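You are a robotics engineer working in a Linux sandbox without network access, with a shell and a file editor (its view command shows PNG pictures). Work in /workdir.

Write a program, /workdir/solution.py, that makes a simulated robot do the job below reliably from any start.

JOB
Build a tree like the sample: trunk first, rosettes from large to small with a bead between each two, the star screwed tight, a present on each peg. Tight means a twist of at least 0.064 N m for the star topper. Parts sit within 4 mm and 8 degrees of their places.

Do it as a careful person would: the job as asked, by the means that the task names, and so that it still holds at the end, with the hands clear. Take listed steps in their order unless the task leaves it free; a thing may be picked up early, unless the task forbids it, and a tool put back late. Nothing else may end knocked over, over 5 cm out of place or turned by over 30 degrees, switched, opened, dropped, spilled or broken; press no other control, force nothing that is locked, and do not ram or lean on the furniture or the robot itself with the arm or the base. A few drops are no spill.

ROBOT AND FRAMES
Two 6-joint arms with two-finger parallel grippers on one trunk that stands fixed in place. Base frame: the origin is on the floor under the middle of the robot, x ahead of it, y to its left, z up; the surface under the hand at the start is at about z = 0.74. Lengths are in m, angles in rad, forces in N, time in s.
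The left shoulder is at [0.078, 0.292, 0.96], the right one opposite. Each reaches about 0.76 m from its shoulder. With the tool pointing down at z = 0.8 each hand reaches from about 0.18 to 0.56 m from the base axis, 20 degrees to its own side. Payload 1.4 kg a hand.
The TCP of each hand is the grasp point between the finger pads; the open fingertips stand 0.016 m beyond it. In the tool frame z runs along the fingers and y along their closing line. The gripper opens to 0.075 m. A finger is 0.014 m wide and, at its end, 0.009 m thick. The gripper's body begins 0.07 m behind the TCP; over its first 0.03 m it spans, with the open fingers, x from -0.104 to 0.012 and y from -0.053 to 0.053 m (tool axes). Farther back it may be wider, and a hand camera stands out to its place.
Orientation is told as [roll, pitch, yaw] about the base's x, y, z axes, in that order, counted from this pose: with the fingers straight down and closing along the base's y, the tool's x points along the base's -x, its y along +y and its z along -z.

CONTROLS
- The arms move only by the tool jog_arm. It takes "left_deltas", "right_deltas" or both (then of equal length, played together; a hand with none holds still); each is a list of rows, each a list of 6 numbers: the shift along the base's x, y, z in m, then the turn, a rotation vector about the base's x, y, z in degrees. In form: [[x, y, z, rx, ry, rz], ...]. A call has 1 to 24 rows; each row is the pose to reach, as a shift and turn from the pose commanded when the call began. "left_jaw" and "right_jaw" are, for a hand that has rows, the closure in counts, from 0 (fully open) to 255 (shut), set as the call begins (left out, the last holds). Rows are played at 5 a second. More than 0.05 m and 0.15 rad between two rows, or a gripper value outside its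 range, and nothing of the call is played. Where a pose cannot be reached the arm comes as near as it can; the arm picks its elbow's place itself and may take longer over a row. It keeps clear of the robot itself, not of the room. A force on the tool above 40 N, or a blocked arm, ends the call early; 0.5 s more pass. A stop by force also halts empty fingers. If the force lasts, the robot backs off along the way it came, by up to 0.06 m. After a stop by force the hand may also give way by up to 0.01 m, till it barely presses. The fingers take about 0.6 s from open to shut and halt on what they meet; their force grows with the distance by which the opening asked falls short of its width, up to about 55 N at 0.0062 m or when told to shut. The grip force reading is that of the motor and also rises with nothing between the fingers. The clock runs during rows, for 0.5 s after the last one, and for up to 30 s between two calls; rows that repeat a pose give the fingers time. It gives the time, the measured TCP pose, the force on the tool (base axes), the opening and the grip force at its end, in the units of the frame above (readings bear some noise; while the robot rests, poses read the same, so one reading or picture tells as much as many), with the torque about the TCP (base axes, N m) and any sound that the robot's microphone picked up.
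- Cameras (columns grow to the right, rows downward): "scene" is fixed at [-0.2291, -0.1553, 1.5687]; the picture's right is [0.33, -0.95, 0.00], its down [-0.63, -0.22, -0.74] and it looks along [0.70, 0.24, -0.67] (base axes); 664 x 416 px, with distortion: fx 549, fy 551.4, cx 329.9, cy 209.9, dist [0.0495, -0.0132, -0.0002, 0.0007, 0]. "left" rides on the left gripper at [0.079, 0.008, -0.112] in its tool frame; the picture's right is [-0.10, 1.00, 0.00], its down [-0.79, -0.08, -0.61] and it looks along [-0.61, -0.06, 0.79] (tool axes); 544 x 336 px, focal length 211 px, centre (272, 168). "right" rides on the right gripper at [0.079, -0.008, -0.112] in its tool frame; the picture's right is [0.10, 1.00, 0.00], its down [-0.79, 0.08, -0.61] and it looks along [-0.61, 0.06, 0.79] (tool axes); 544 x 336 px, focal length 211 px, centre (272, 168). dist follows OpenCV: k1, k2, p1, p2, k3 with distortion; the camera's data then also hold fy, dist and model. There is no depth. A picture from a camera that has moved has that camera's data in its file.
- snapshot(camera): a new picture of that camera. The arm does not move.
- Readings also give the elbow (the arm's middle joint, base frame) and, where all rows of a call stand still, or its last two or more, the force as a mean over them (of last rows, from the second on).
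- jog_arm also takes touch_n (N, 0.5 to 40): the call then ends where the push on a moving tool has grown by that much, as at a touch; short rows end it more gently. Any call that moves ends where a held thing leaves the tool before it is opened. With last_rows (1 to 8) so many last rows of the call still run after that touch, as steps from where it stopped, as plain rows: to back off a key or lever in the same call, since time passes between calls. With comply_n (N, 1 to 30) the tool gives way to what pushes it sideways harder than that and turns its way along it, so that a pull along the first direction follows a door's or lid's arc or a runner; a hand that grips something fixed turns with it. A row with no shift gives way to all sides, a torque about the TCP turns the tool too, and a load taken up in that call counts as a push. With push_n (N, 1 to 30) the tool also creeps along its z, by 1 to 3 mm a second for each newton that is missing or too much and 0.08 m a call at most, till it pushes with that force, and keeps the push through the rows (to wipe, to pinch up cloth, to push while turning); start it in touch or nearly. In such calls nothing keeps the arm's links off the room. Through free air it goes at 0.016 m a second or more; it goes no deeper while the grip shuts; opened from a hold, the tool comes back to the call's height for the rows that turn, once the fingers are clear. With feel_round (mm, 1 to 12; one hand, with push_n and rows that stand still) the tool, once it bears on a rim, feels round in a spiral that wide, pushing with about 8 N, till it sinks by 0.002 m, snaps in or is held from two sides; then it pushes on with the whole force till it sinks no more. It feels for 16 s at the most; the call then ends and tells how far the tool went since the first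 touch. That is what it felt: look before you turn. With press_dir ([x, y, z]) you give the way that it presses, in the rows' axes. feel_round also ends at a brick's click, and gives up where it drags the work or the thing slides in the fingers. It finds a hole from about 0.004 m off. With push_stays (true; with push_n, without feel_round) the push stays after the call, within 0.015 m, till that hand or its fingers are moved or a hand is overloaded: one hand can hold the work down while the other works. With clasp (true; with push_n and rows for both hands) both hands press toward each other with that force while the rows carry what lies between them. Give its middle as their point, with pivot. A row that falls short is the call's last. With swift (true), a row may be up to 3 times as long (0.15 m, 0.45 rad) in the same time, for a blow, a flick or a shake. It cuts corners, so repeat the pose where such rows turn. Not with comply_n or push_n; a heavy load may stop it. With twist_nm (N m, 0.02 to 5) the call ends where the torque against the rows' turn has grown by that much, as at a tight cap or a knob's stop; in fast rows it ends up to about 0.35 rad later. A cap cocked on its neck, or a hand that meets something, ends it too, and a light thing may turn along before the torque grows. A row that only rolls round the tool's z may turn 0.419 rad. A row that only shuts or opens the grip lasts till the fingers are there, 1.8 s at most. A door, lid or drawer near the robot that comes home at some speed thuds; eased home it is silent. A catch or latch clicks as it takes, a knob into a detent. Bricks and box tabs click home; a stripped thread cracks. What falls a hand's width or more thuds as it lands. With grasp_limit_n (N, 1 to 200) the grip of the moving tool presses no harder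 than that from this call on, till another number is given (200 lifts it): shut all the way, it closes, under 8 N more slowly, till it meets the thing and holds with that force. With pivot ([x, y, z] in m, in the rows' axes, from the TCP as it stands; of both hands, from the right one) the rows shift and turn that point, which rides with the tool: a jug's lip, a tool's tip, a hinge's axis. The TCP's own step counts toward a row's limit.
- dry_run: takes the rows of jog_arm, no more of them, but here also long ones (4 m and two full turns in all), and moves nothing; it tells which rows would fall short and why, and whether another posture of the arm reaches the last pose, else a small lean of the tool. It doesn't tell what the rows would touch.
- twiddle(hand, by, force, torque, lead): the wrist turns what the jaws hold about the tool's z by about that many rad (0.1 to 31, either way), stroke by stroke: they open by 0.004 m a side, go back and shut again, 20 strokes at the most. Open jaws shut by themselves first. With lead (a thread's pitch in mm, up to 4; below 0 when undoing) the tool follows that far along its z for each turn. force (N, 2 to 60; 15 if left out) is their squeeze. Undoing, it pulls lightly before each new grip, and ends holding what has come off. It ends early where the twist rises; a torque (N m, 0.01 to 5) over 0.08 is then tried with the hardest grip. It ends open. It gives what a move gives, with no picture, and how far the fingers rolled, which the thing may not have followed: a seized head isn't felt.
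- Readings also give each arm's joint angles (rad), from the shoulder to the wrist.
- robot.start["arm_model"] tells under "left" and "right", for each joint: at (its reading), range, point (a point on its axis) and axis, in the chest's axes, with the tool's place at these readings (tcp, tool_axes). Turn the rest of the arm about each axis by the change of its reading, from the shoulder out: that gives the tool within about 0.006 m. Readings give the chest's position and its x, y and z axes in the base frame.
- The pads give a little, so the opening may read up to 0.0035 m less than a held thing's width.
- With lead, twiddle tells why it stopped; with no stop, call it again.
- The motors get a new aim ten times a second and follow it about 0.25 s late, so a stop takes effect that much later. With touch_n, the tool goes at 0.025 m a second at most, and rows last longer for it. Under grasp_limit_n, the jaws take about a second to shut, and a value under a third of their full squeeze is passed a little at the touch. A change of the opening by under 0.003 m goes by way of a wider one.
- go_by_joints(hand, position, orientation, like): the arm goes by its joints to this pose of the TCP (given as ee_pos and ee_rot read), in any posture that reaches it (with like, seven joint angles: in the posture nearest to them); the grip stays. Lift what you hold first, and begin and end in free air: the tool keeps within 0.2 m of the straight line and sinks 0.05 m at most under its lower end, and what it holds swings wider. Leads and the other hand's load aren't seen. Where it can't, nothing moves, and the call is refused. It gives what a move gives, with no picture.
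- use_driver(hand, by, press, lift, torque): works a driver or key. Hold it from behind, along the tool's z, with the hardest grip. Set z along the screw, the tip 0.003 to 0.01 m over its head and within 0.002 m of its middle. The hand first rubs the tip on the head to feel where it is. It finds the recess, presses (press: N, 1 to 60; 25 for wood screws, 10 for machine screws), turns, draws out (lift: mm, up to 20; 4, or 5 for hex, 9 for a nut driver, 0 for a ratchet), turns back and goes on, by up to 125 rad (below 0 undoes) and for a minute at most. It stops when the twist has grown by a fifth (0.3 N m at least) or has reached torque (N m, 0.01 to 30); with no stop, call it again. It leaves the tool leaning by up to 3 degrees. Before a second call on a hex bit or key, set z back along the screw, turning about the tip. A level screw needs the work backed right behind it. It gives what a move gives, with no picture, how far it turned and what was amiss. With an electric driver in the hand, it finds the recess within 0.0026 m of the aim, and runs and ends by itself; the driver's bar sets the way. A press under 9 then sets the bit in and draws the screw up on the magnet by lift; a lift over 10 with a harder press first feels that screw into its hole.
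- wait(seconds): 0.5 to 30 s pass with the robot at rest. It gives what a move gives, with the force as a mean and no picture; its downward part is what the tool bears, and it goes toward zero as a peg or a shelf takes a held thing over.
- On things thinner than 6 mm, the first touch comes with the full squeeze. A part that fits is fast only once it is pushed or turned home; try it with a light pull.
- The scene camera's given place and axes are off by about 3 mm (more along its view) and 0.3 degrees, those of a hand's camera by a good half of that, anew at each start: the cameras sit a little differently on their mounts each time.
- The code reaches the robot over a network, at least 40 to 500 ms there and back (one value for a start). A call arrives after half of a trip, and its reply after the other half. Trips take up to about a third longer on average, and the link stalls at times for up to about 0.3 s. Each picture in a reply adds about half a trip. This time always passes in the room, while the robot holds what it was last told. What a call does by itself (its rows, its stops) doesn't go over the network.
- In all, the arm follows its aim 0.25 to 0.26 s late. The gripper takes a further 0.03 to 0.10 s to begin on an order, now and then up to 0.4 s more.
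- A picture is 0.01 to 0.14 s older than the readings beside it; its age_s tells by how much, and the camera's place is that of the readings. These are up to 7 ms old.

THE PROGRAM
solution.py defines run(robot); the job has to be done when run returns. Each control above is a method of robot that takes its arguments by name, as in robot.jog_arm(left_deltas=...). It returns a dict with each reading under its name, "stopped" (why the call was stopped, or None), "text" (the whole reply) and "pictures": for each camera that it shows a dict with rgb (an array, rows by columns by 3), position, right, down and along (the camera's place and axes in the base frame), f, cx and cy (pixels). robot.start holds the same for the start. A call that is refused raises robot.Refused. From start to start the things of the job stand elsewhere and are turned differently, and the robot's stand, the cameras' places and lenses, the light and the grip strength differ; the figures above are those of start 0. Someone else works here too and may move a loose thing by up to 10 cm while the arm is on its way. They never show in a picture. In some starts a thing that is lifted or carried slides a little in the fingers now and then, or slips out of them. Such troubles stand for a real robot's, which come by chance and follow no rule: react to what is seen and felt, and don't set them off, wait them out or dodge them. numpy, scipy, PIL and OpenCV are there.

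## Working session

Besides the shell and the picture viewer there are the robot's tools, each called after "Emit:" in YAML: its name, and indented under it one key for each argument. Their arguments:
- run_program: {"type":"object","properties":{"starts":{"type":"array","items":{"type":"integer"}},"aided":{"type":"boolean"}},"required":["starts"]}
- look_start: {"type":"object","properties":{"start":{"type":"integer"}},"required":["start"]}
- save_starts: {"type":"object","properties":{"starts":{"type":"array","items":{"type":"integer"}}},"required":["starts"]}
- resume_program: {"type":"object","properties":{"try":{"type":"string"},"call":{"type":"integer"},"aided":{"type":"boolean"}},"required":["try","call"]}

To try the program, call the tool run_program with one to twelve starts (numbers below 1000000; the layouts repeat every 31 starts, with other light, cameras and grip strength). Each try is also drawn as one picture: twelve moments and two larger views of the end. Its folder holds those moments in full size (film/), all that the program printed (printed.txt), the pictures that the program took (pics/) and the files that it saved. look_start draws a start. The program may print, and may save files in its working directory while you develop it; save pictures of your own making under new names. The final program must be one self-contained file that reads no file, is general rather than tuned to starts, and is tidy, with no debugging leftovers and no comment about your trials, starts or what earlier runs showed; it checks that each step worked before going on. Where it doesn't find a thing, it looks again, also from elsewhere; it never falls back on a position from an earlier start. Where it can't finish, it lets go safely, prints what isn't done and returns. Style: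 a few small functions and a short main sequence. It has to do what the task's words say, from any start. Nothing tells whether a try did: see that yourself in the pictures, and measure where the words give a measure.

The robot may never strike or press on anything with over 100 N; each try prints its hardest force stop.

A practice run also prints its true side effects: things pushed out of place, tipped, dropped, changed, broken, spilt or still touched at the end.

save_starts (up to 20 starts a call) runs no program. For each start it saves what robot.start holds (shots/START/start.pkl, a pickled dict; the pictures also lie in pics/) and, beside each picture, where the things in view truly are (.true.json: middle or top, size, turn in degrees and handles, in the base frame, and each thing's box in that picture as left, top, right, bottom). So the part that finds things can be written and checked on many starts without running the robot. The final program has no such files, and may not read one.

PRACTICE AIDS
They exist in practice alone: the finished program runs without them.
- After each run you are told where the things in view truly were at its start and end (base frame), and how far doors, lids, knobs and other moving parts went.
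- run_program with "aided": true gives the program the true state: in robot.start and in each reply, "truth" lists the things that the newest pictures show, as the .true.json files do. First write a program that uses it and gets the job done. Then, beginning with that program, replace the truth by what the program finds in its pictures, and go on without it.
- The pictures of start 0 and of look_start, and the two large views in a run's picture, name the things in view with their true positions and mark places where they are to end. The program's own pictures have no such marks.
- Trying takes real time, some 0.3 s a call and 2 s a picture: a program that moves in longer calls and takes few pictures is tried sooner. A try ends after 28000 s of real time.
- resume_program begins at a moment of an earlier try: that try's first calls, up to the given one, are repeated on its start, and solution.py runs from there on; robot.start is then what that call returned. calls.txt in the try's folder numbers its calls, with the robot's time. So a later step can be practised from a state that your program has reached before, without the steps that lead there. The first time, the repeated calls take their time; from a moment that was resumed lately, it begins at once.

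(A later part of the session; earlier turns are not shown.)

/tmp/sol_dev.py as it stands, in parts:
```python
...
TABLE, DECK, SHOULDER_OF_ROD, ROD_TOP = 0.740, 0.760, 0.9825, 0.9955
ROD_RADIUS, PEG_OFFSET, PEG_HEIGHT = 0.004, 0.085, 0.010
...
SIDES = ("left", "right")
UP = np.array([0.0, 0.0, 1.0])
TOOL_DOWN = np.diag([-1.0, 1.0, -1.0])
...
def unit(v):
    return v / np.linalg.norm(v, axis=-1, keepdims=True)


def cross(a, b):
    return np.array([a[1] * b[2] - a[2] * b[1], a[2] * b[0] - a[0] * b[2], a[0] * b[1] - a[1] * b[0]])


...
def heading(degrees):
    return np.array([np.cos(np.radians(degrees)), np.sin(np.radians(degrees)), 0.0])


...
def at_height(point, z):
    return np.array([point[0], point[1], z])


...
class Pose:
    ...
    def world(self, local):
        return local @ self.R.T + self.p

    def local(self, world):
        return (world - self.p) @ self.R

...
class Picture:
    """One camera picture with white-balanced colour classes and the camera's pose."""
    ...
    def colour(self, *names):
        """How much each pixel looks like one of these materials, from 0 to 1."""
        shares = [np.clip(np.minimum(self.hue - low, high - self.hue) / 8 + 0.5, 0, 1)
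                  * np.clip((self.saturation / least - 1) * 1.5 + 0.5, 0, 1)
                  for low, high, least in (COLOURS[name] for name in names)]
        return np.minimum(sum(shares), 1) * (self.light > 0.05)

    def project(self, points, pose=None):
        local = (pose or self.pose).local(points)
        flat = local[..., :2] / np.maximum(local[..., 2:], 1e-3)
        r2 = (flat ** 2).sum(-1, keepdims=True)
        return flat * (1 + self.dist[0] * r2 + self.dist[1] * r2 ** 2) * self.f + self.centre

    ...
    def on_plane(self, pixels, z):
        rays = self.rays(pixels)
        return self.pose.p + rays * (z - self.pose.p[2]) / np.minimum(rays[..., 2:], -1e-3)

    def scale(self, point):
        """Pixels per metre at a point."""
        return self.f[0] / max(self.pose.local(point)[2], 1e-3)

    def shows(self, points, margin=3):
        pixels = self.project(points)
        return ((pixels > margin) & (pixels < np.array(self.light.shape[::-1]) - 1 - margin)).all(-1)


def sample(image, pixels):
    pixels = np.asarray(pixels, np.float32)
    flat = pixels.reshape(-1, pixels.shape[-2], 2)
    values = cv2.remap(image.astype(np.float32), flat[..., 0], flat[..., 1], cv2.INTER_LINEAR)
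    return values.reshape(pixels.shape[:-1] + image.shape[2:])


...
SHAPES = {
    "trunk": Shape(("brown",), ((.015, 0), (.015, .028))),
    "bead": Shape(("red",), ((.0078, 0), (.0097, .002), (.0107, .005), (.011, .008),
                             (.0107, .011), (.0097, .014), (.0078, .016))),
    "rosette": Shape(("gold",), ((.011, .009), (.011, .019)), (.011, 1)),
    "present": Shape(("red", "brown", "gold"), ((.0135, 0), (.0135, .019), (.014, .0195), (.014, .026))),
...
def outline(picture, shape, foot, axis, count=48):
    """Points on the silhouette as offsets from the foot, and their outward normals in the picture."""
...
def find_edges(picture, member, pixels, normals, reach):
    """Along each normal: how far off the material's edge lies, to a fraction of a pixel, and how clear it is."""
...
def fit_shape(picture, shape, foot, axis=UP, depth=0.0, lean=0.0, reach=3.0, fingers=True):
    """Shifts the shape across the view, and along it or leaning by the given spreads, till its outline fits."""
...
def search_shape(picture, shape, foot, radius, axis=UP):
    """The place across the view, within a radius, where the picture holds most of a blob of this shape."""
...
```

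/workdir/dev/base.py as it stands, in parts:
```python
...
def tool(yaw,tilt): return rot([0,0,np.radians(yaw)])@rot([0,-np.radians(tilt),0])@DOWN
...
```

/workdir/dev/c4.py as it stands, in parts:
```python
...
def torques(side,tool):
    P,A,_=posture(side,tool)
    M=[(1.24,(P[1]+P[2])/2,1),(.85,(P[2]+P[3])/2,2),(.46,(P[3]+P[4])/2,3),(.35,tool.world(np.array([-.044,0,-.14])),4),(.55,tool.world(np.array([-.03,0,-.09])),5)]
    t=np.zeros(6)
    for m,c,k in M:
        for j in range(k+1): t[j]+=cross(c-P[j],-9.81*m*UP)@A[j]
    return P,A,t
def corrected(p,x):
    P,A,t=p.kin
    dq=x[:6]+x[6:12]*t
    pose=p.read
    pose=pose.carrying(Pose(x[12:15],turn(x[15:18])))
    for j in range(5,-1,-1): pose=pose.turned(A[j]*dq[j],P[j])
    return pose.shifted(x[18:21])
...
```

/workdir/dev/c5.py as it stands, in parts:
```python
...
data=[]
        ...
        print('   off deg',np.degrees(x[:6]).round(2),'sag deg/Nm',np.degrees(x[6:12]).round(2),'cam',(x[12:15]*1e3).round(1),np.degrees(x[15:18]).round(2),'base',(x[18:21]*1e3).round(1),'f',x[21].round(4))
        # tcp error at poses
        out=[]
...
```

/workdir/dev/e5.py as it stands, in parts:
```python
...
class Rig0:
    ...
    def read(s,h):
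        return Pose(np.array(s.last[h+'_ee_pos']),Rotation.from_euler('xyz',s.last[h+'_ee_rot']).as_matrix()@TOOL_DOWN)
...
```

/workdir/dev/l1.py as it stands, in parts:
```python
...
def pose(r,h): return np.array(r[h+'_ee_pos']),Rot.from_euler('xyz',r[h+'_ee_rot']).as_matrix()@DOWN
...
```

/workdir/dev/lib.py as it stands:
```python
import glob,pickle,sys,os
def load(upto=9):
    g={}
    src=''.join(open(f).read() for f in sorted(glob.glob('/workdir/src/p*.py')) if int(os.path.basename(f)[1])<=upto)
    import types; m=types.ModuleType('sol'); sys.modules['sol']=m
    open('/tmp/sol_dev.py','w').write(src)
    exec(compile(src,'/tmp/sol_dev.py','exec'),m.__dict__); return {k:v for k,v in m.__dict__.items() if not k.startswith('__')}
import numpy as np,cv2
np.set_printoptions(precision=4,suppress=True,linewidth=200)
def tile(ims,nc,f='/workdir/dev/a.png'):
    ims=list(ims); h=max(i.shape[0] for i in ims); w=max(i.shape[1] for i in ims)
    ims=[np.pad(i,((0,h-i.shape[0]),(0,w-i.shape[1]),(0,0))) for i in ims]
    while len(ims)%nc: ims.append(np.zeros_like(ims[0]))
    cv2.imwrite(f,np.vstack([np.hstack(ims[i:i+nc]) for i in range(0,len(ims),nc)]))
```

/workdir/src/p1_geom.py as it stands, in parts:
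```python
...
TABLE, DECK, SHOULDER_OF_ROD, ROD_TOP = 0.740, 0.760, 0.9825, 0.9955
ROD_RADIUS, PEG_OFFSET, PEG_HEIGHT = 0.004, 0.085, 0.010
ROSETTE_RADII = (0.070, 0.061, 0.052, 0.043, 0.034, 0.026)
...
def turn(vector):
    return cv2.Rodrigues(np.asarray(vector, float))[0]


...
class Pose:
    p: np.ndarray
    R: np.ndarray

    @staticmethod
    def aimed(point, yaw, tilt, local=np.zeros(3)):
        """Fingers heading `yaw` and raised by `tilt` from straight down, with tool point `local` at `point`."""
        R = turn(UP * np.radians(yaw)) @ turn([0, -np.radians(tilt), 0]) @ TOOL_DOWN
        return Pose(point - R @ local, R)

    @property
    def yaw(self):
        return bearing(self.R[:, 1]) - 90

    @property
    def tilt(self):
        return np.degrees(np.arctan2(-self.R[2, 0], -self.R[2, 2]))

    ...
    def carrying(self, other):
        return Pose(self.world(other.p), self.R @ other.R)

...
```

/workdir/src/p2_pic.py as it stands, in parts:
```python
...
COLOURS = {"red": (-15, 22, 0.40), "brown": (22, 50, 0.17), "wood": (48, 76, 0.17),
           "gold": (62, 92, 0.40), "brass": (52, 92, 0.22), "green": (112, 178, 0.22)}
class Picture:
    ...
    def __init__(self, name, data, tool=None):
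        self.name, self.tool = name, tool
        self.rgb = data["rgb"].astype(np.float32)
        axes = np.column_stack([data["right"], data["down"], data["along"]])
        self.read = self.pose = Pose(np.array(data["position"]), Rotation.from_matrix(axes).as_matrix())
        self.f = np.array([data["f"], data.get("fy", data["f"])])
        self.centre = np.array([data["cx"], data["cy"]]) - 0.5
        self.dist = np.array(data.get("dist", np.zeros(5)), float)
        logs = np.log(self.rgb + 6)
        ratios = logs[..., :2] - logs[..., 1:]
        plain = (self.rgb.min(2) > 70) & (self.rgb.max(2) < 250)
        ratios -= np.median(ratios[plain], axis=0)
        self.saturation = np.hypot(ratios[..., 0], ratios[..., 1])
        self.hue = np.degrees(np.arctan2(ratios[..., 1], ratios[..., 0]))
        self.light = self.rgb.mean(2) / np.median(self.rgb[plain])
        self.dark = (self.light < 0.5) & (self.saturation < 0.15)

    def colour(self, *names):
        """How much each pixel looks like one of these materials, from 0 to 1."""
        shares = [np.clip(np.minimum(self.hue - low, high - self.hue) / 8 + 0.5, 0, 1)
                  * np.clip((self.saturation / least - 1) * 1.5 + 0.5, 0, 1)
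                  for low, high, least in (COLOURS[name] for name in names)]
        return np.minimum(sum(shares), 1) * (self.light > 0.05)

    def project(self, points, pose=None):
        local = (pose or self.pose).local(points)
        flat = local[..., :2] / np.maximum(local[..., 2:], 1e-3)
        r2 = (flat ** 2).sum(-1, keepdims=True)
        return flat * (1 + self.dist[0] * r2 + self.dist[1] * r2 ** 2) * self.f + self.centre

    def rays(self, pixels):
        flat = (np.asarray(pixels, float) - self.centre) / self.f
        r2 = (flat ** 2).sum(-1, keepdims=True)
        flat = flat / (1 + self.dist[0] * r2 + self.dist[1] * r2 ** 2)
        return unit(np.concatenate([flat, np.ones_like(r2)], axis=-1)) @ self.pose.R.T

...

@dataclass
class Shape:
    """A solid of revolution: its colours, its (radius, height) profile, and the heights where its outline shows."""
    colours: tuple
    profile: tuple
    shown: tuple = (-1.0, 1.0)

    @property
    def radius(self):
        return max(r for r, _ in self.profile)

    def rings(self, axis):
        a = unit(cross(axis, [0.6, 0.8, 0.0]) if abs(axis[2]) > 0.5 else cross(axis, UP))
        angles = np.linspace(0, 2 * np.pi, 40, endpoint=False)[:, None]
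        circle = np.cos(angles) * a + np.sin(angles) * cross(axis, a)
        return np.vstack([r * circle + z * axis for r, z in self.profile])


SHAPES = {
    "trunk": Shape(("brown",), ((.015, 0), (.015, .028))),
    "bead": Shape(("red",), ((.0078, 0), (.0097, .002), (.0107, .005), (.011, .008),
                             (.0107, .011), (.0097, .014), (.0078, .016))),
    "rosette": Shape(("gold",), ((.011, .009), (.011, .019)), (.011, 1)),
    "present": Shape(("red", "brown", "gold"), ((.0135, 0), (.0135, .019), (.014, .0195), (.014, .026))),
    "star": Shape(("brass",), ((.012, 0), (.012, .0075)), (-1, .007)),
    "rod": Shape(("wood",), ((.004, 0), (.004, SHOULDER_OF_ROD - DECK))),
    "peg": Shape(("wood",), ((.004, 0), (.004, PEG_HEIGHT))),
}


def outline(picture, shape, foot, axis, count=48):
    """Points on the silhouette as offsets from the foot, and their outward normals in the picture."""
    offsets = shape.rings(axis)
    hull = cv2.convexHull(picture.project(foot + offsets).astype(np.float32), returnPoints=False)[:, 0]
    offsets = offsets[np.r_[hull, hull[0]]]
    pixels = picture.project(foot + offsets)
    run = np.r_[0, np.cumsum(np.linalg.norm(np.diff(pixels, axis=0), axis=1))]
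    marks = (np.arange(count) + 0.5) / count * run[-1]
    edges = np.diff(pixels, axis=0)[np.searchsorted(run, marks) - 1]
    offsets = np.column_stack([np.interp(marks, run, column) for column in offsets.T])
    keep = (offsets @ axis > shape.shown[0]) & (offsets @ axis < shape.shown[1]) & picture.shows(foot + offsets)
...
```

View /workdir/dev/a.png

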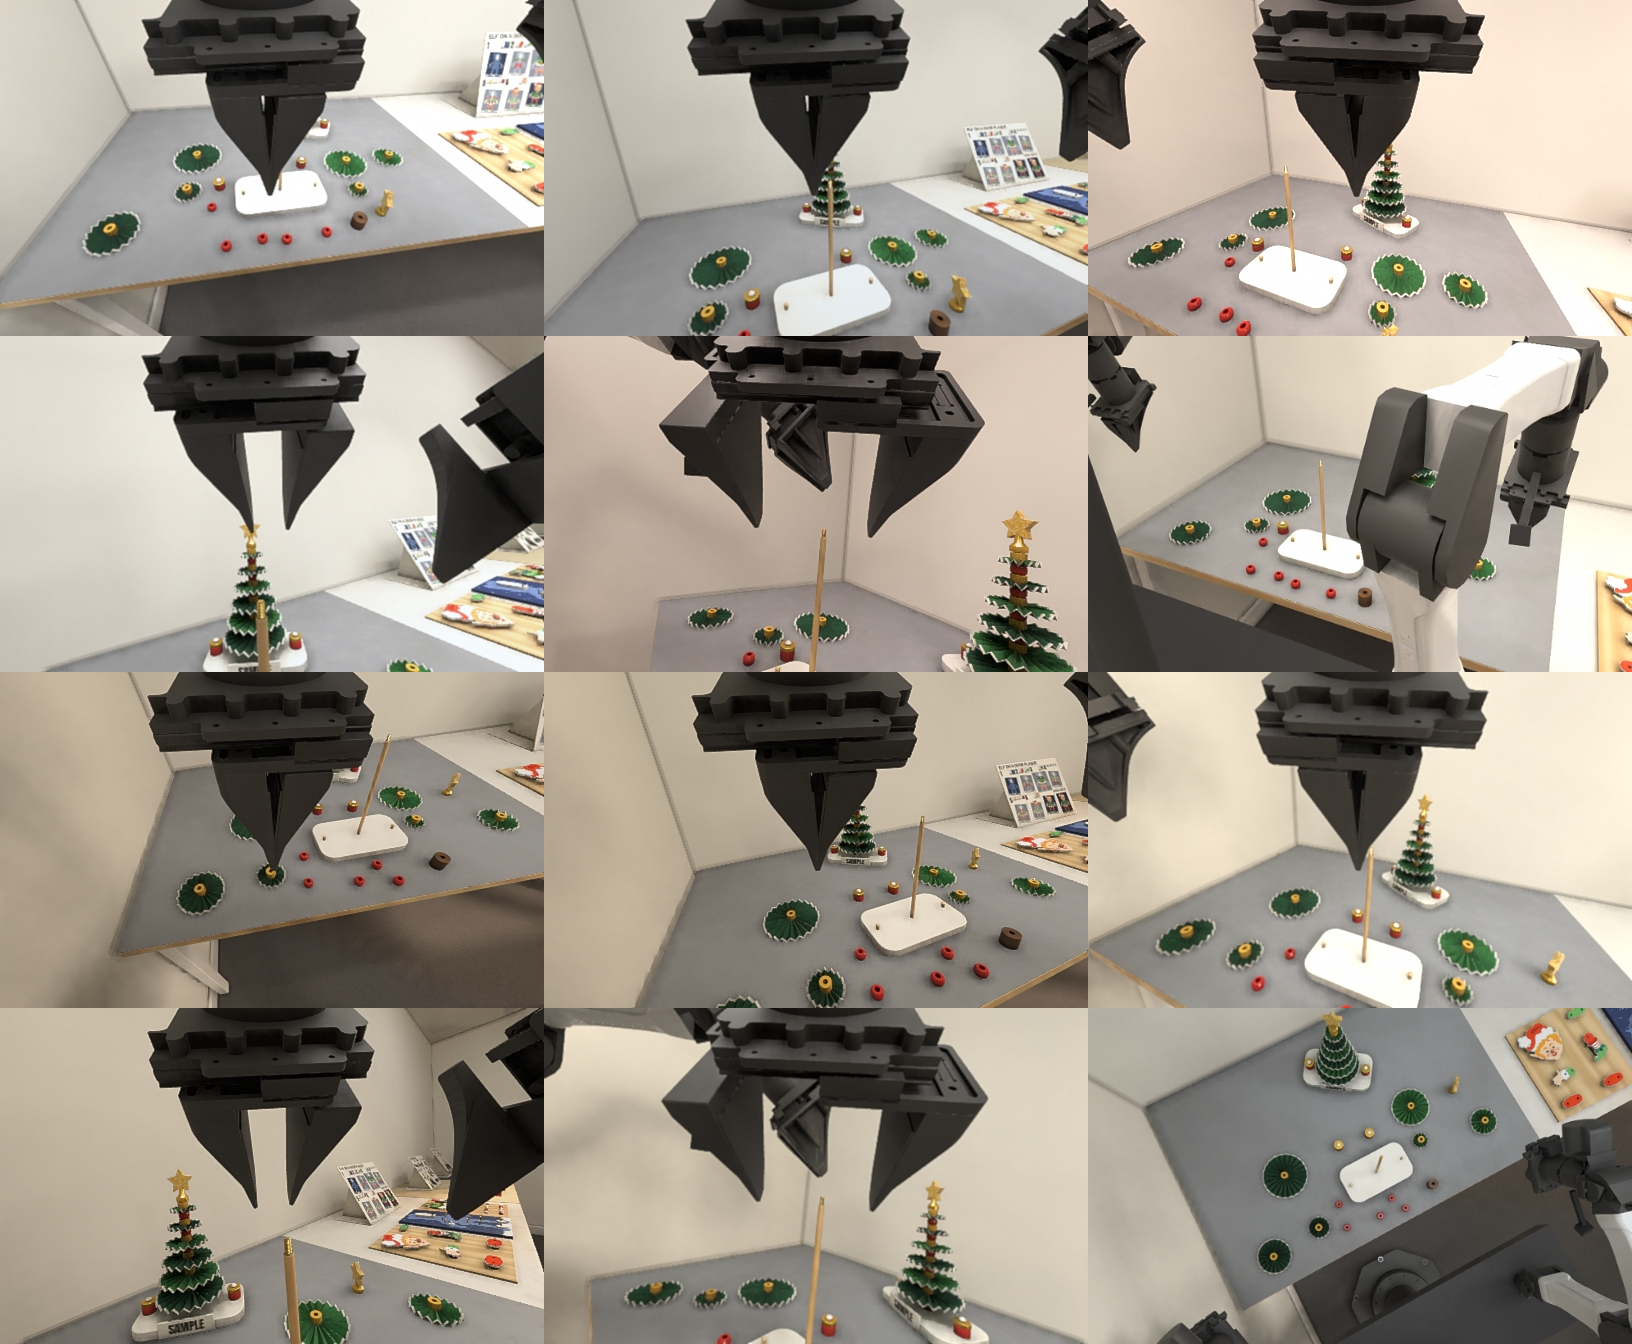

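```bash
cd /workdir; cat > dev/f1.py <<'E'
from lib import *
globals().update(load(2))
def readpose(st,h): return Pose(np.array(st[h+'_ee_pos']),Rotation.from_euler('xyz',st[h+'_ee_rot']).as_matrix()@TOOL_DOWN)
ims=[]
for h in SIDES:
    acc=0
    for s in range(31):
        st=pickle.load(open(f'shots/{s}/start.pkl','rb'))
        p=Picture(h,st['pictures'][h],readpose(st,h))
        yy,zz=np.meshgrid(np.arange(-.055,.055,.000125),np.arange(-.012,.024,.000125))
        pts=p.tool.world(np.stack([np.full_like(yy,.007),yy,zz],-1))
        im=sample(p.rgb,p.project(pts))[...,::-1]
        acc=acc+im/31
        if s<2: ims.append(im.astype(np.uint8).copy())
    ims.append(acc.astype(np.uint8).copy())
for im in ims:
    for y in(-.0375,.0375): cv2.circle(im,(int((y+.055)/.000125),int((.016+.012)/.000125)),3,(0,255,255),-1)
tile([ims[i] for i in (0,3,1,4,2,5)],2)
E
python dev/f1.py
```

```text
(no output)
```

View /workdir/dev/a.png

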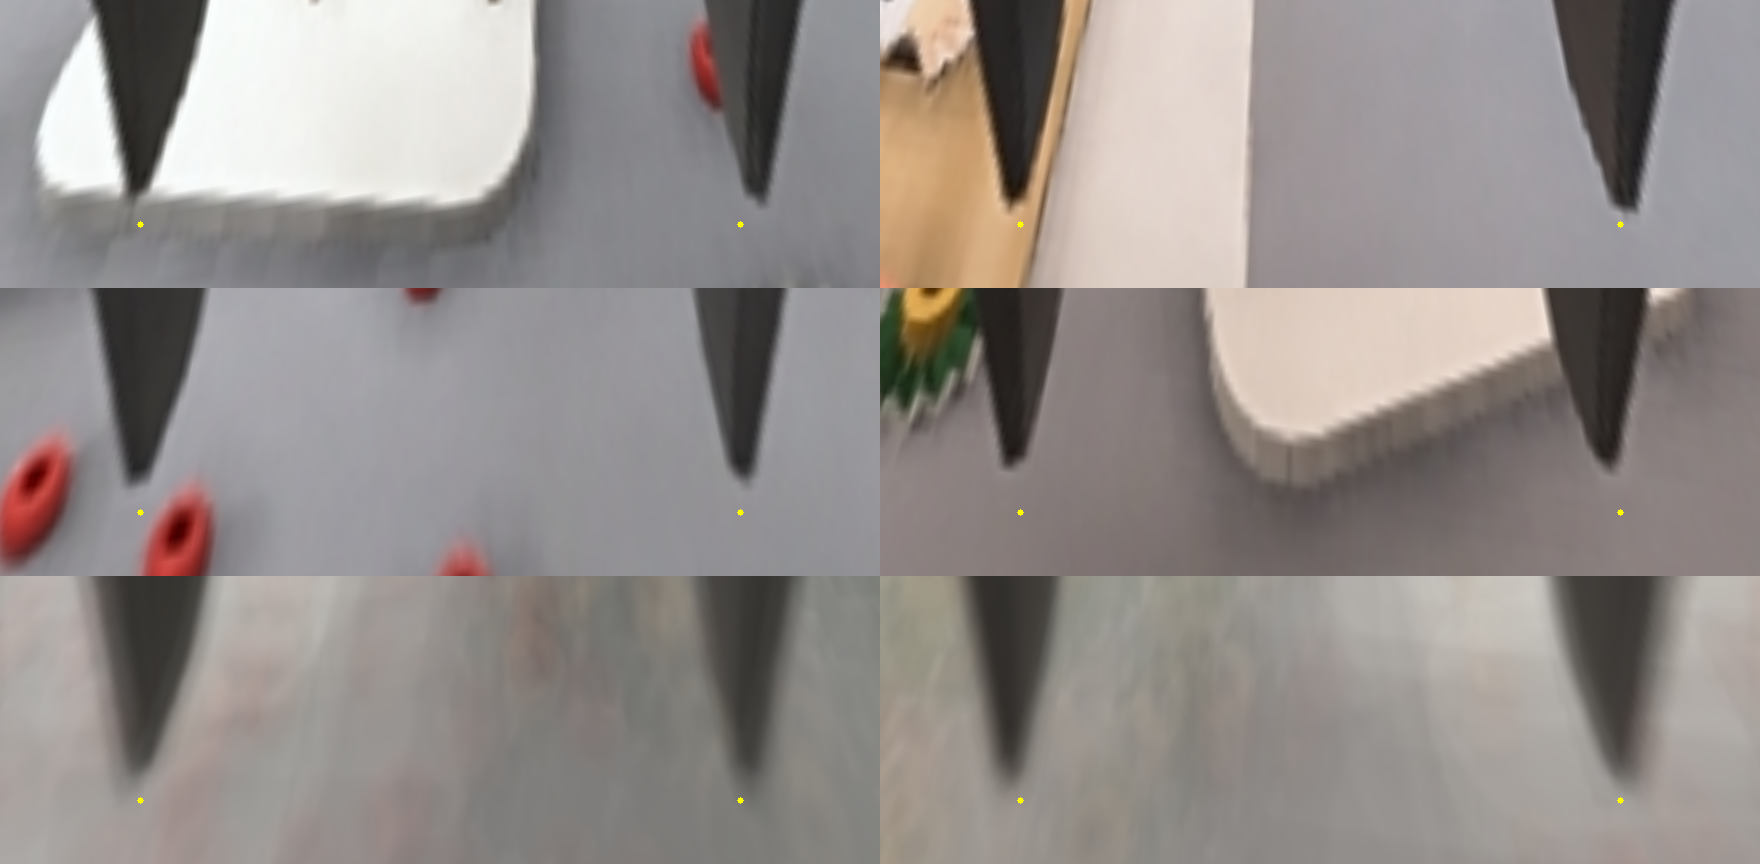

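```bash
cd /workdir; cat > dev/f2.py <<'E'
from lib import *
globals().update(load(2))
def readpose(st,h): return Pose(np.array(st[h+'_ee_pos']),Rotation.from_euler('xyz',st[h+'_ee_rot']).as_matrix()@TOOL_DOWN)
ims=[]
for s in [3,5,7,8]:
    S=pickle.load(open(f'runs/007_start{s}/shots.pkl','rb'))
    for sh in S[15:]:
        if sh['tag']!='watch': continue
        h=sh['cam']; o=[x for x in SIDES if x!=h][0]; p=Picture(h,sh['pic']); T=readpose(sh['state'],o)
        xx,zz=np.meshgrid(np.arange(-.05,.04,.0002),np.arange(-.06,.035,.0002))
        y=np.sign(T.local(p.pose.p)[1])*.012
        im=sample(p.rgb,p.project(T.world(np.stack([xx,np.full_like(xx,y),zz],-1))))[...,::-1]
        im=(255*(im/255)**.55).astype(np.uint8).copy()
        for x in np.arange(-.05,.04,.01):
            for z in np.arange(-.054,.035,.01): cv2.circle(im,(int((x+.05)/.0002),int((z+.06)/.0002)),1,(0,255,255),-1)
        print(T.local(p.pose.p))
        ims.append(im)
tile(ims,4)
E
python dev/f2.py
```

```text
[ 0.0567 -0.276   0.002 ]
[0.0577 0.276  0.007 ]
[ 0.056  -0.2768  0.0009]
[ 0.047   0.2749 -0.0011]
[ 0.0651 -0.2823  0.0111]
[0.0481 0.2755 0.0011]
[ 0.0555 -0.2763  0.0052]
[0.0597 0.2752 0.0021]
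```

View /workdir/dev/a.png

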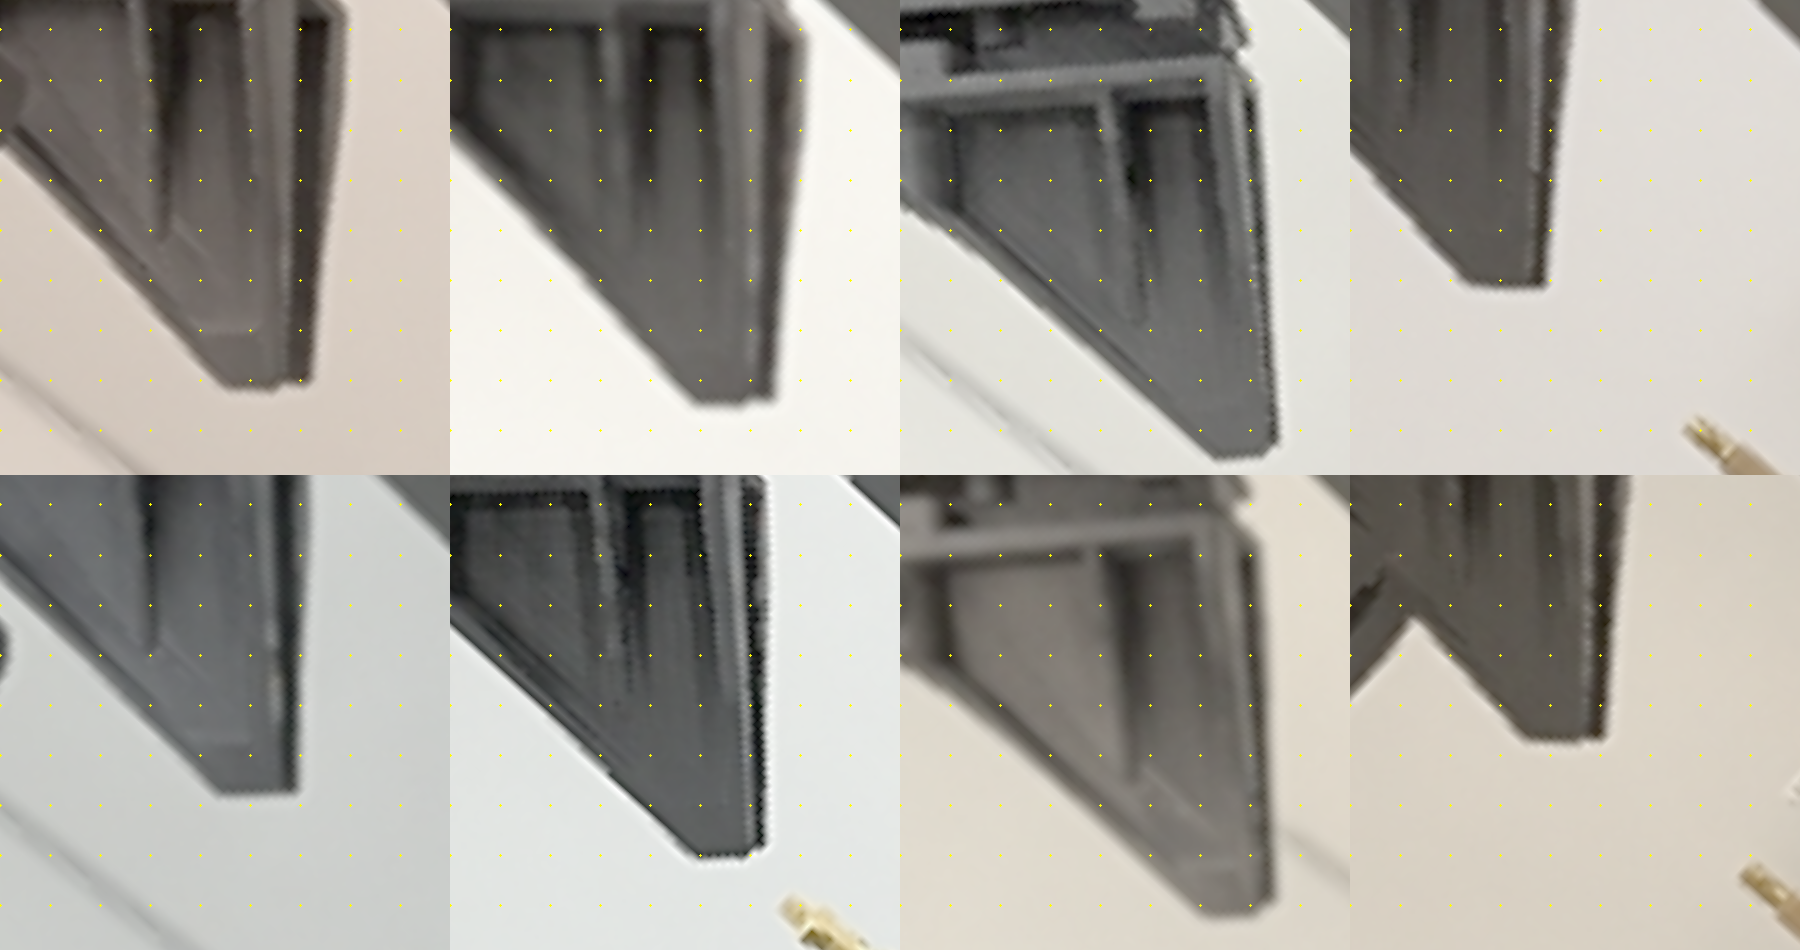

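```bash
cd /workdir
python - <<'E'
s=open('/workdir/dev/c5.py').read()
s=s.split("        # tcp error")[0].replace("        print(","        0 and print(")
s+='''
        for sh in S:
            if sh['cam']==h and sh['tag'] in('rod','watch'):
                p=Picture(h,sh['pic'],readpose(sh['state'],h)); p.kin=torques(h,p.tool); p.truth=sh['truth']; p.i=-1; p.pose=corrected(p,x); p.f0=p.f.copy(); pics.append(p)
        for p in pics: data.append(dict(s=s,h=h,i=p.i,pic=[sh for sh in S if sh['truth'] is p.truth][0]['pic'],p=p.pose.p,R=p.pose.R,f=p.f,truth=p.truth))
pickle.dump(data,open('dev/cal.pkl','wb'))
'''
open('/workdir/dev/c6.py','w').write(s)
E
python dev/c6.py; cat > dev/c7.py <<'E'
from lib import *
globals().update(load(2))
K={'tree trunk':'trunk','spacer bead':'bead','paper rosette':'rosette','round present':'present','star topper':'star'}
D=pickle.load(open('dev/cal.pkl','rb')); out={}
ims=[]
for d in D:
    p=Picture(d['h'],d['pic']); p.pose=Pose(d['p'],d['R'])
    for t in d['truth']:
        if t['name']=='tree stand':
            c=at_height(t['centre'],DECK)
            for sg in(-1,1):
                f=c+sg*PEG_OFFSET*heading(t['yaw'])
                if p.shows(f,8) and p.scale(f)>520:
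                    fit=fit_shape(p,SHAPES['peg'],search_shape(p,SHAPES['peg'],f,.01))
                    g=p.on_plane(p.project(fit.foot),DECK)-c
                    if fit.support>.7: out.setdefault('peg',[]).append([g@heading(t['yaw'])*sg*1e3,g@heading(t['yaw']+90)*1e3,p.scale(f)])
        if t['name'] not in K: continue
        f=at_height(t['centre'],TABLE); shape=SHAPES[K[t['name']]]
        if not p.shows(f+UP*.01,10) or p.scale(f)<1000: continue
        fit=fit_shape(p,shape,search_shape(p,shape,f,.004),depth=0.02)
        if fit.support>.7: out.setdefault(K[t['name']],[]).append([*((fit.foot-f)@np.array([unit(cross(f-p.pose.p,UP)),UP,unit(f-p.pose.p)]).T*1e3),p.scale(f),fit.support])
for k,v in out.items():
    v=np.array(v); print(k,len(v),np.median(v,0),v.std(0))
    if k!='peg': print(v[:,2].round(1))
E
python dev/c7.py
```

```text
peg 32 [ 88.3814  -0.6718 659.7351] [  2.2644   3.1014 329.2775]
bead 22 [  -0.1778   -2.7764    5.5553 1175.6743    0.9792] [  0.3802   0.9665   2.7696 197.0756   0.041 ]
[ 6.6 10.5  9.9  4.9  4.5  4.   5.4  8.1  7.7  4.4  7.2 12.8  5.8  0.5  3.8  2.3  6.   5.1  3.1  4.5  9.   6. ]
rosette 24 [   0.0507   -4.5837    9.1173 1221.9062    0.9643] [ 1.8831  2.0429  3.3376 72.2525  0.053 ]
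[ 7.8  9.   7.8  9.3 12.1  9.1  9.1  9.3 10.5  8.  11.2 19.4 10.9  7.1 13.3  9.  12.6 15.1  7.8  6.6  2.   5.5  8.5 11.7]
present 5 [  -0.0019   -2.2943    2.7703 1175.2776    0.8276] [  0.7554   1.6357   3.9307 150.7178   0.0738]
[ 6.8  1.  -3.6  2.8  7. ]
trunk 5 [   0.1845   -2.1302    3.4708 1159.1316    0.9792] [ 0.3813  0.5769  1.2164 76.5151  0.0243]
[2.3 2.1 4.6 5.2 3.5]
star 4 [   0.166    -2.5641    4.2407 1195.9615    0.975 ] [  1.2687   2.9661   3.1796 105.6445   0.0313]
[ 1.8 10.3  3.7  4.8]
```

```bash
cd /workdir; cat > dev/c8.py <<'E'
from lib import *
globals().update(load(2))
K={'tree trunk':'trunk','spacer bead':'bead','paper rosette':'rosette','round present':'present','star topper':'star'}
D=pickle.load(open('dev/cal.pkl','rb'))
for gam in (1,2.2):
  out={}
  for d in D:
    p=Picture(d['h'],d['pic']); p.pose=Pose(d['p'],d['R']); p.rgb=255*(p.rgb/255)**gam
    for t in d['truth']:
        if t['name'] not in K: continue
        f=at_height(t['centre'],TABLE); shape=SHAPES[K[t['name']]]
        if not p.shows(f+UP*.01,10) or p.scale(f)<1000: continue
        fit=fit_shape(p,shape,search_shape(p,shape,f,.004),depth=0.0)
        off,n=outline(p,shape,fit.foot,UP); px=p.project(fit.foot+off)
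        m,c,_=find_edges(p,p.colour(*shape.colours),px,n,2.)
        ok=c>.2
        if fit.support<.6: continue
        side=ok&(abs(n[:,0])>.9)
        out.setdefault(K[t['name']],[]).append([d['s'],np.median(m[side&(n[:,0]>0)])/2+np.median(m[side&(n[:,0]<0)])/2,np.median(m[ok&(n[:,1]>.9)]),np.median(m[ok&(n[:,1]<-.9)]) if (ok&(n[:,1]<-.9)).any() else 0,np.median(m[ok&(abs(abs(n[:,0])-.7)<.15)]),(fit.foot-f)[2]*1e3])
  for k,v in out.items():
    v=np.array(v); print(gam,k,len(v),'side,top,bottom,diag px, dz',np.nanmedian(v[:,1:],0).round(2),np.nanstd(v[:,1:],0).round(2),[np.nanmedian(v[v[:,0]==s,1]).round(2) for s in (3,5,7,8) if (v[:,0]==s).any()])
# pegs
A=[];B=[]
for d in D:
    p=Picture(d['h'],d['pic']); p.pose=Pose(d['p'],d['R'])
    for t in d['truth']:
        if t['name']=='tree stand':
            c=at_height(t['centre'],DECK)
            for sg in(-1,1):
                f=c+sg*.088*heading(t['yaw'])
                if p.shows(f,8) and p.scale(f)>450:
                    fit=fit_shape(p,SHAPES['peg'],search_shape(p,SHAPES['peg'],f,.006))
                    if fit.support<.7: continue
                    v=unit(f-p.pose.p); s_=unit(cross(v,UP)); M=np.array([sg*heading(t['yaw']),heading(t['yaw']+90),UP])
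                    for a in (s_,cross(s_,v)): A.append(M@a*p.scale(f)); B.append((fit.foot-f)@a*p.scale(f))
A=np.array(A);B=np.array(B); r=least_squares(lambda x:A@x/1e3-B,np.zeros(3),loss='cauchy',f_scale=.3); print('peg',len(A),r.x,np.median(abs(r.fun)))
print([t for t in D[0]['truth']][:6])
E
python dev/c8.py 2>&1 | grep -v Warn
```

```text
  return _methods._mean(a, axis=axis, dtype=dtype,
  ret = ret.dtype.type(ret / rcount)
  v=np.array(v); print(gam,k,len(v),'side,top,bottom,diag px, dz',np.nanmedian(v[:,1:],0).round(2),np.nanstd(v[:,1:],0).round(2),[np.nanmedian(v[v[:,0]==s,1]).round(2) for s in (3,5,7,8) if (v[:,0]==s).any()])
  var = nanvar(a, axis=axis, dtype=dtype, out=out, ddof=ddof,
1 bead 22 side,top,bottom,diag px, dz [-0.44 -0.97 -0.04 -0.21  0.14] [0.13 0.49 0.08 0.13 0.34] [np.float64(-0.5), np.float64(-0.31), np.float64(-0.46), np.float64(-0.42)]
1 rosette 24 side,top,bottom,diag px, dz [-0.69  0.04  0.   -0.1  -0.51] [0.19 0.07 0.   0.22 1.07] [np.float64(-0.71), np.float64(-0.77), np.float64(-0.71), np.float64(-0.52)]
1 present 6 side,top,bottom,diag px, dz [ 0.04 -2.01 -0.05  0.   -0.05] [0.26 0.84 0.16 0.09 0.83] [np.float64(-0.14), np.float64(0.41), np.float64(0.03)]
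1 trunk 5 side,top,bottom,diag px, dz [-0.46 -0.41 -0.06 -0.26 -0.15] [0.09 0.28 0.11 0.15 0.31] [np.float64(-0.29), np.float64(-0.34), np.float64(-0.49), np.float64(-0.49)]
1 star 4 side,top,bottom,diag px, dz [-0.5    nan  0.    0.03  0.1 ] [0.22  nan 0.01 0.03 0.61] [np.float64(-0.03), np.float64(-0.55), np.float64(-0.52)]
2.2 bead 22 side,top,bottom,diag px, dz [-0.19 -0.47 -0.   -0.07  0.08] [0.11 0.52 0.14 0.15 0.33] [np.float64(-0.26), np.float64(-0.14), np.float64(-0.19), np.float64(-0.14)]
2.2 rosette 23 side,top,bottom,diag px, dz [-0.92  0.01  0.   -0.17 -0.51] [0.21 0.09 0.   0.23 1.1 ] [np.float64(-0.98), np.float64(-0.98), np.float64(-0.92), np.float64(-0.78)]
2.2 present 5 side,top,bottom,diag px, dz [ 0.4  -1.59 -0.03  0.05 -0.3 ] [0.23 0.71 0.15 0.13 0.55] [np.float64(0.03), np.float64(0.51), np.float64(0.4)]
2.2 trunk 5 side,top,bottom,diag px, dz [-0.27 -0.21 -0.08 -0.15 -0.25] [0.08 0.06 0.05 0.08 0.27] [np.float64(-0.15), np.float64(-0.22), np.float64(-0.34), np.float64(-0.27)]
2.2 star 4 side,top,bottom,diag px, dz [-0.24   nan  0.    0.03  0.17] [0.22  nan 0.01 0.07 0.85] [np.float64(0.01), np.float64(-0.57), np.float64(-0.24)]
peg 78 [-0.0299  0.2502 -0.1702] 0.38331489428339705
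[{'name': 'tree stand', 'centre': [0.512, 0.064, 0.868], 'size': [0.215, 0.12, 0.256], 'yaw': -89.0, 'tilt': 0, 'foot_top_z': [0.74, 0.995]}, {'name': 'tree trunk', 'centre': [0.404, -0.089, 0.754], 'size': [0.03, 0.03, 0.028], 'yaw': -60.0, 'tilt': 0, 'foot_top_z': [0.74, 0.768]}, {'name': 'paper rosette', 'centre': [0.693, 0.281, 0.749], 'size': [0.14, 0.14, 0.019], 'yaw': -89.0, 'tilt': 0, 'foot_top_z': [0.74, 0.759]}, {'name': 'spacer bead', 'centre': [0.389, 0.191, 0.748], 'size': [0.022, 0.022, 0.016], 'yaw': -88.0, 'tilt': 0, 'foot_top_z': [0.74, 0.756]}, {'name': 'paper rosette', 'centre': [0.606, -0.146, 0.749], 'size': [0.122, 0.122, 0.019], 'yaw': -93.0, 'tilt': 0, 'foot_top_z': [0.74, 0.759]}, {'name': 'spacer bead', 'centre': [0.491, 0.226, 0.748], 'size': [0.022, 0.022, 0.016], 'yaw': -88.0, 'tilt': 0, 'foot_top_z': [0.74, 0.756]}]
```

```bash
cd /workdir
python - <<'E'
s=open('/workdir/src/p2_pic.py').read()
head=s.split('@dataclass\nclass Shape')[0]
head=head.replace('''        self.rgb = data["rgb"].astype(np.float32)
''','''        rgb = data["rgb"].astype(np.float32)
''').replace("np.log(self.rgb + 6)","np.log(rgb + 6)").replace("(self.rgb.min(2) > 70) & (self.rgb.max(2) < 250)","(rgb.min(2) > 70) & (rgb.max(2) < 250)")
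head=head.replace('''        self.light = self.rgb.mean(2) / np.median(self.rgb[plain])
        self.dark = (self.light < 0.5) & (self.saturation < 0.15)
''','''        self.light = rgb.mean(2) / np.median(rgb[plain])
        self.linear = (rgb / 255) ** 2.2
        self.shares = {"dark": np.clip((0.55 - self.light) * 5 + 0.5, 0, 1) * (self.saturation < 0.2)}
''')
a=head.index('        shares = [np.clip'); b=head.index('    def project')
head=head[:a]+'''        for name in set(names) - set(self.shares):
            low, high, least = COLOURS[name]
            self.shares[name] = (np.clip(np.minimum(self.hue - low, high - self.hue) / 8 + 0.5, 0, 1)
                                 * np.clip((self.saturation / least - 1) * 1.5 + 0.5, 0, 1) * (self.light > 0.05))
        return np.minimum(sum(self.shares[name] for name in names), 1).astype(np.float32)

'''+head[b:]
body='''@dataclass
class Shape:
    """A union of convex pieces with its colours; `shown` is the range of heights where its outline can be trusted."""
    colours: tuple
    pieces: list
    shown: tuple = (-1.0, 1.0)


def lathe(*profile):
    angles = np.linspace(0, 2 * np.pi, 40, endpoint=False)
    return np.array([(r * np.cos(a), r * np.sin(a), z) for r, z in profile for a in angles])


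def star_arm(degrees):
    corners = [(0, 0), (0.0125, degrees - 36), (0.026, degrees), (0.0125, degrees + 36)]
    return np.array([(r * np.sin(np.radians(a)), y, STAR_MIDDLE + r * np.cos(np.radians(a)))
                     for r, a in corners for y in (-0.005, 0.005)])


def fingertip(sign):
    corners = [(.005, 0, 0), (.005, .002, 0), (-.005, 0, 0), (-.005, .002, 0),
               (.0065, 0, -.02), (.0065, .006, -.02), (-.025, 0, -.02), (-.025, .006, -.02)]
    return Shape(("dark",), [np.array(corners) * [1, sign, 1]], (-0.014, 1))


SHAPES = {
    "trunk": Shape(("brown",), [lathe((.0148, 0), (.0148, .028))]),
    "bead": Shape(("red",), [lathe((.0074, 0), (.0095, .002), (.0106, .005), (.0109, .008),
                                   (.0106, .011), (.0095, .014), (.0074, .016))]),
    "rosette": Shape(("gold",), [lathe((.0103, .009), (.0103, .019))], (.011, 1)),
    "present": Shape(("red", "brown", "gold"), [lathe((.0136, 0), (.0136, .02)), lathe((.0143, .019), (.0143, .025))]),
    "star": Shape(("brass",), [lathe((.0118, 0), (.0118, .0075), (.005, .015)), lathe((.005, .01), (.005, .035)),
                               *map(star_arm, range(0, 360, 72))]),
    "rod": Shape(("wood",), [lathe((.004, DECK - ROD_TOP), (.004, SHOULDER_OF_ROD - ROD_TOP))]),
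    "peg": Shape(("wood",), [lathe((.004, -PEG_HEIGHT), (.004, 0))]),
}


def outline(picture, shape, pose, spacing=1.5):
    """Points on the silhouette in the shape's own axes, and their outward normals in the picture."""
    rims = []
    for piece in shape.pieces:
        hull = cv2.convexHull(picture.project(pose.world(piece)).astype(np.float32), returnPoints=False)[:, 0]
        rim = piece[np.r_[hull, hull[0]]]
        rims.append((rim, picture.project(pose.world(rim)).astype(np.float32)))
    points, normals = [], []
    for rim, pixels in rims:
        edges = np.diff(pixels, axis=0)
        run = np.r_[0, np.cumsum(np.linalg.norm(edges, axis=1))]
        marks = np.arange(spacing / 2, run[-1], max(spacing, run[-1] / 400))
        here = np.column_stack([np.interp(marks, run, column) for column in rim.T])
        keep = (here[:, 2] > shape.shown[0]) & (here[:, 2] < shape.shown[1]) & picture.shows(pose.world(here))
        for other in (other for _, other in rims if other is not pixels):
            keep &= np.array([cv2.pointPolygonTest(other, pixel, True) < -0.3
                              for pixel in picture.project(pose.world(here)).tolist()], bool)
        points.append(here[keep])
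        normals.append(unit(edges[np.searchsorted(run, marks[keep]) - 1, ::-1] * [1, -1]))
    return np.vstack(points), np.vstack(normals)


def find_edges(picture, member, pixels, normals, reach):
    """Along each normal: how far off the material's edge lies, to a fraction of a pixel, and how clear it is."""
    steps = np.arange(-reach - 2, reach + 2.01, 0.5)
    values = sample(member, pixels[:, None] + steps[:, None] * normals[:, None])
    windows = np.lib.stride_tricks.sliding_window_view(values, 9, axis=1)
    contrast = windows[..., :4].mean(2) - windows[..., 5:].mean(2)
    best = np.argmax(contrast - 0.02 * np.abs(steps[4:-4]), axis=1)
    offset, clear = steps[4:-4][best], contrast[np.arange(len(best)), best]
    for _ in range(2):
        line = pixels[:, None] + (offset[:, None] + np.linspace(-2, 2, 17))[..., None] * normals[:, None]
        colours = sample(picture.linear, line)
        jump = colours[:, 0] - colours[:, -1]
        inside = ((colours - colours[:, -1:]) * jump[:, None]).sum(2) / ((jump ** 2).sum(1, keepdims=True) + 1e-6)
        offset = offset + np.clip(4 * np.clip(inside, 0, 1).mean(1) - 2, -1, 1)
    strength = np.linalg.norm(colours[:, 0] ** 0.45 - colours[:, -1] ** 0.45, axis=1)
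    return offset, np.clip(clear, 0, 1) * np.clip(strength / 0.12, 0, 1), line[:, -1]


@dataclass
class Fit:
    pose: Pose
    support: float


def fit_shape(picture, shape, pose, depth=0.0, lean=0.0, reach=3.0, held=False):
    """Shifts the shape across the view, and along it or leaning by the given spreads, till its outline fits."""
    member = picture.colour(*shape.colours)
    view = unit(pose.p - picture.pose.p)
    side = unit(cross(view, pose.R[:, 2]))
    moves = np.array([side, cross(side, view), view])
    spread = np.array([0.02, 0.02, depth + 1e-7, lean + 1e-7])

    def moved(state):
        return Pose(pose.p + state[:3] @ moves, turn(view * state[3]) @ pose.R)

    state, support = np.zeros(4), 0.0
    for search in (reach, 2.0, 1.5):
        points, normals = outline(picture, shape, moved(state))
        if len(points) < 6:
            return Fit(pose, 0.0)
        pixels = picture.project(moved(state).world(points))
        miss, clear, beyond = find_edges(picture, member, pixels, normals, search)
        if held:
            clear = clear * (sample(picture.colour("dark"), beyond) < 0.4)
        slopes = np.column_stack([((picture.project(moved(state + nudge).world(points)) - pixels) * normals).sum(1)
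                                  for nudge in np.eye(4) * 1e-4]) / 1e-4
        step = np.zeros(4)
        for width in (search, 1.0, 0.5, 0.5):
            weights = clear ** 2 / (1 + ((miss - slopes @ step) / width) ** 2) ** 2 / 0.4 ** 2
            step = np.linalg.solve(slopes.T * weights @ slopes + np.diag(spread ** -2.0),
                                   slopes.T @ (weights * miss) - state / spread ** 2)
        state = state + step
        support = np.mean((clear > 0.35) & (np.abs(miss - slopes @ step) < 0.9))
    return Fit(moved(state), support)


def search_shape(picture, shape, pose, radius):
    """The place across the view, within a radius, where the picture holds most of a blob of this shape."""
    pieces = [picture.project(pose.world(piece)) for piece in shape.pieces]
    reach = int(radius * picture.scale(pose.p)) + 1
    low = np.floor(np.vstack(pieces).min(0)).astype(int) - 4
    size = np.ceil(np.vstack(pieces).max(0)).astype(int) + 4 - low
    if size.max() > 600 or reach > 300:
        return Fit(pose, 0.0)
    body = np.zeros(size[::-1], np.uint8)
    for pixels in pieces:
        cv2.fillConvexPoly(body, cv2.convexHull(np.round((pixels - low) * 8).astype(np.int32)), 1, shift=3)
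    pattern = 1.6 * body - 0.6 * cv2.dilate(body, np.ones((7, 7), np.uint8))
    window = cv2.warpAffine(picture.colour(*shape.colours), np.float32(np.c_[np.eye(2), reach - low]),
                            tuple(size + 2 * reach))
    scores = cv2.matchTemplate(window, pattern.astype(np.float32), cv2.TM_CCORR).ravel() / body.sum()
    shifts = np.stack(np.meshgrid(*[np.arange(-reach, reach + 1)] * 2), axis=-1).reshape(-1, 2)
    best = np.argmax(scores - 0.1 * (shifts ** 2).sum(1) / reach ** 2)
    ray = picture.rays(picture.project(pose.p) + shifts[best])
    return Fit(Pose(picture.pose.p + ray * np.linalg.norm(pose.p - picture.pose.p), pose.R), scores[best])


def locate(picture, shape, pose, radius, **freedom):
    return fit_shape(picture, shape, search_shape(picture, shape, pose, radius).pose, **freedom)
'''
open('/workdir/src/p2_pic.py','w').write(head+body)
g=open('/workdir/src/p1_geom.py').read()
g=g.replace("ROD_RADIUS, PEG_OFFSET, PEG_HEIGHT = 0.004, 0.085, 0.010","PEG_OFFSET, PEG_HEIGHT, STAR_MIDDLE = 0.088, 0.010, 0.043")
g=g.replace('''    @property
    def yaw(self):''','''    @staticmethod
    def upright(foot, yaw=0.0):
        return Pose(np.array(foot, float), turn(UP * np.radians(yaw)))

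    @property
    def yaw(self):''')
open('/workdir/src/p1_geom.py','w').write(g)
E
cat >> dev/lib.py <<'E'
K={'tree trunk':'trunk','spacer bead':'bead','paper rosette':'rosette','round present':'present','star topper':'star'}
def setup(g,upto=9):
    g.update(load(upto)); globals().update(load(upto))
def readpose(st,h): return Pose(np.array(st[h+'_ee_pos']),Rotation.from_euler('xyz',st[h+'_ee_rot']).as_matrix()@TOOL_DOWN)
def crop(p,items,sc=5,h=32,text=''):
    "items: list of (shape,pose); crop round the first"
    px=[p.project(pose.world(outline(p,shape,pose)[0])) for shape,pose in items]
    c=np.round(px[0].mean(0) if len(px[0]) else p.project(items[0][1].p)).astype(int); c=np.clip(c,0,np.array(p.light.shape[::-1]))
    im=np.pad((255*p.linear[:,:,::-1]**(1/2.2)).astype(np.uint8),((h,h),(h,h),(0,0)))[c[1]:c[1]+2*h,c[0]:c[0]+2*h]
    im=cv2.resize(im,None,fx=sc,fy=sc,interpolation=cv2.INTER_CUBIC)
    for u in (np.vstack(px)-c+h+.5)*sc-.5: cv2.circle(im,tuple(np.round(u).astype(int).tolist()),1,(255,255,0),-1)
    if p.name!='scene': im=im[::-1,::-1].copy()
    cv2.putText(im,text,(3,15),0,.5,(255,0,255)); return im
E
cat > dev/c9.py <<'E'
from lib import *
setup(globals(),2)
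D=pickle.load(open('dev/cal.pkl','rb')); ims=[]
for d in D:
    p=Picture(d['h'],d['pic']); p.pose=Pose(d['p'],d['R'])
    for t in d['truth']:
        if t['name'] not in ('star topper','round present'): continue
        f=Pose.upright(at_height(t['centre'],TABLE),t['yaw']); shape=SHAPES[K[t['name']]]
        if not p.shows(f.p+UP*.01,10) or p.scale(f.p)<(850 if 'star' in t['name'] else 1150): continue
        fit=locate(p,shape,f,.004); ims.append(crop(p,[(shape,fit.pose)],3,50,'%.2f'%fit.support))
ims=ims[:12]
R=[]
for s in range(31):
    st=pickle.load(open(f'shots/{s}/start.pkl','rb'))
    for h in SIDES:
        p=Picture(h,st['pictures'][h],readpose(st,h)); r=[]
        for sg in(-1,1):
            tip=p.tool.carrying(Pose(np.array([0,sg*.0375,.016]),np.eye(3)))
            fit=fit_shape(p,fingertip(sg),tip,reach=6.)
            r+=[*(p.project(fit.pose.p)-p.project(tip.p)),fit.support]
            if s<3 and sg==1: ims.append(crop(p,[(fingertip(sg),fit.pose)],7,21,'%.2f'%fit.support))
        R.append(r)
R=np.array(R)
for k in(0,1): print(R[k::2].mean(0),R[k::2].std(0),R[k::2].min(0))
tile(ims,6)
E
python dev/c9.py
```

```text
[ 0.0794 -0.7622  0.9846  0.3659 -0.9825  0.9574] [1.6565 1.7437 0.0298 1.5901 1.7655 0.05  ] [-3.6134 -4.9807  0.8684 -3.0441 -5.3595  0.8158]
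[-0.9404 -1.1756  0.9606 -0.137  -0.9545  0.9931] [1.5613 1.6016 0.0336 1.9049 1.4521 0.0136] [-4.4537 -5.2887  0.8718 -3.7803 -4.6879  0.9459]
```

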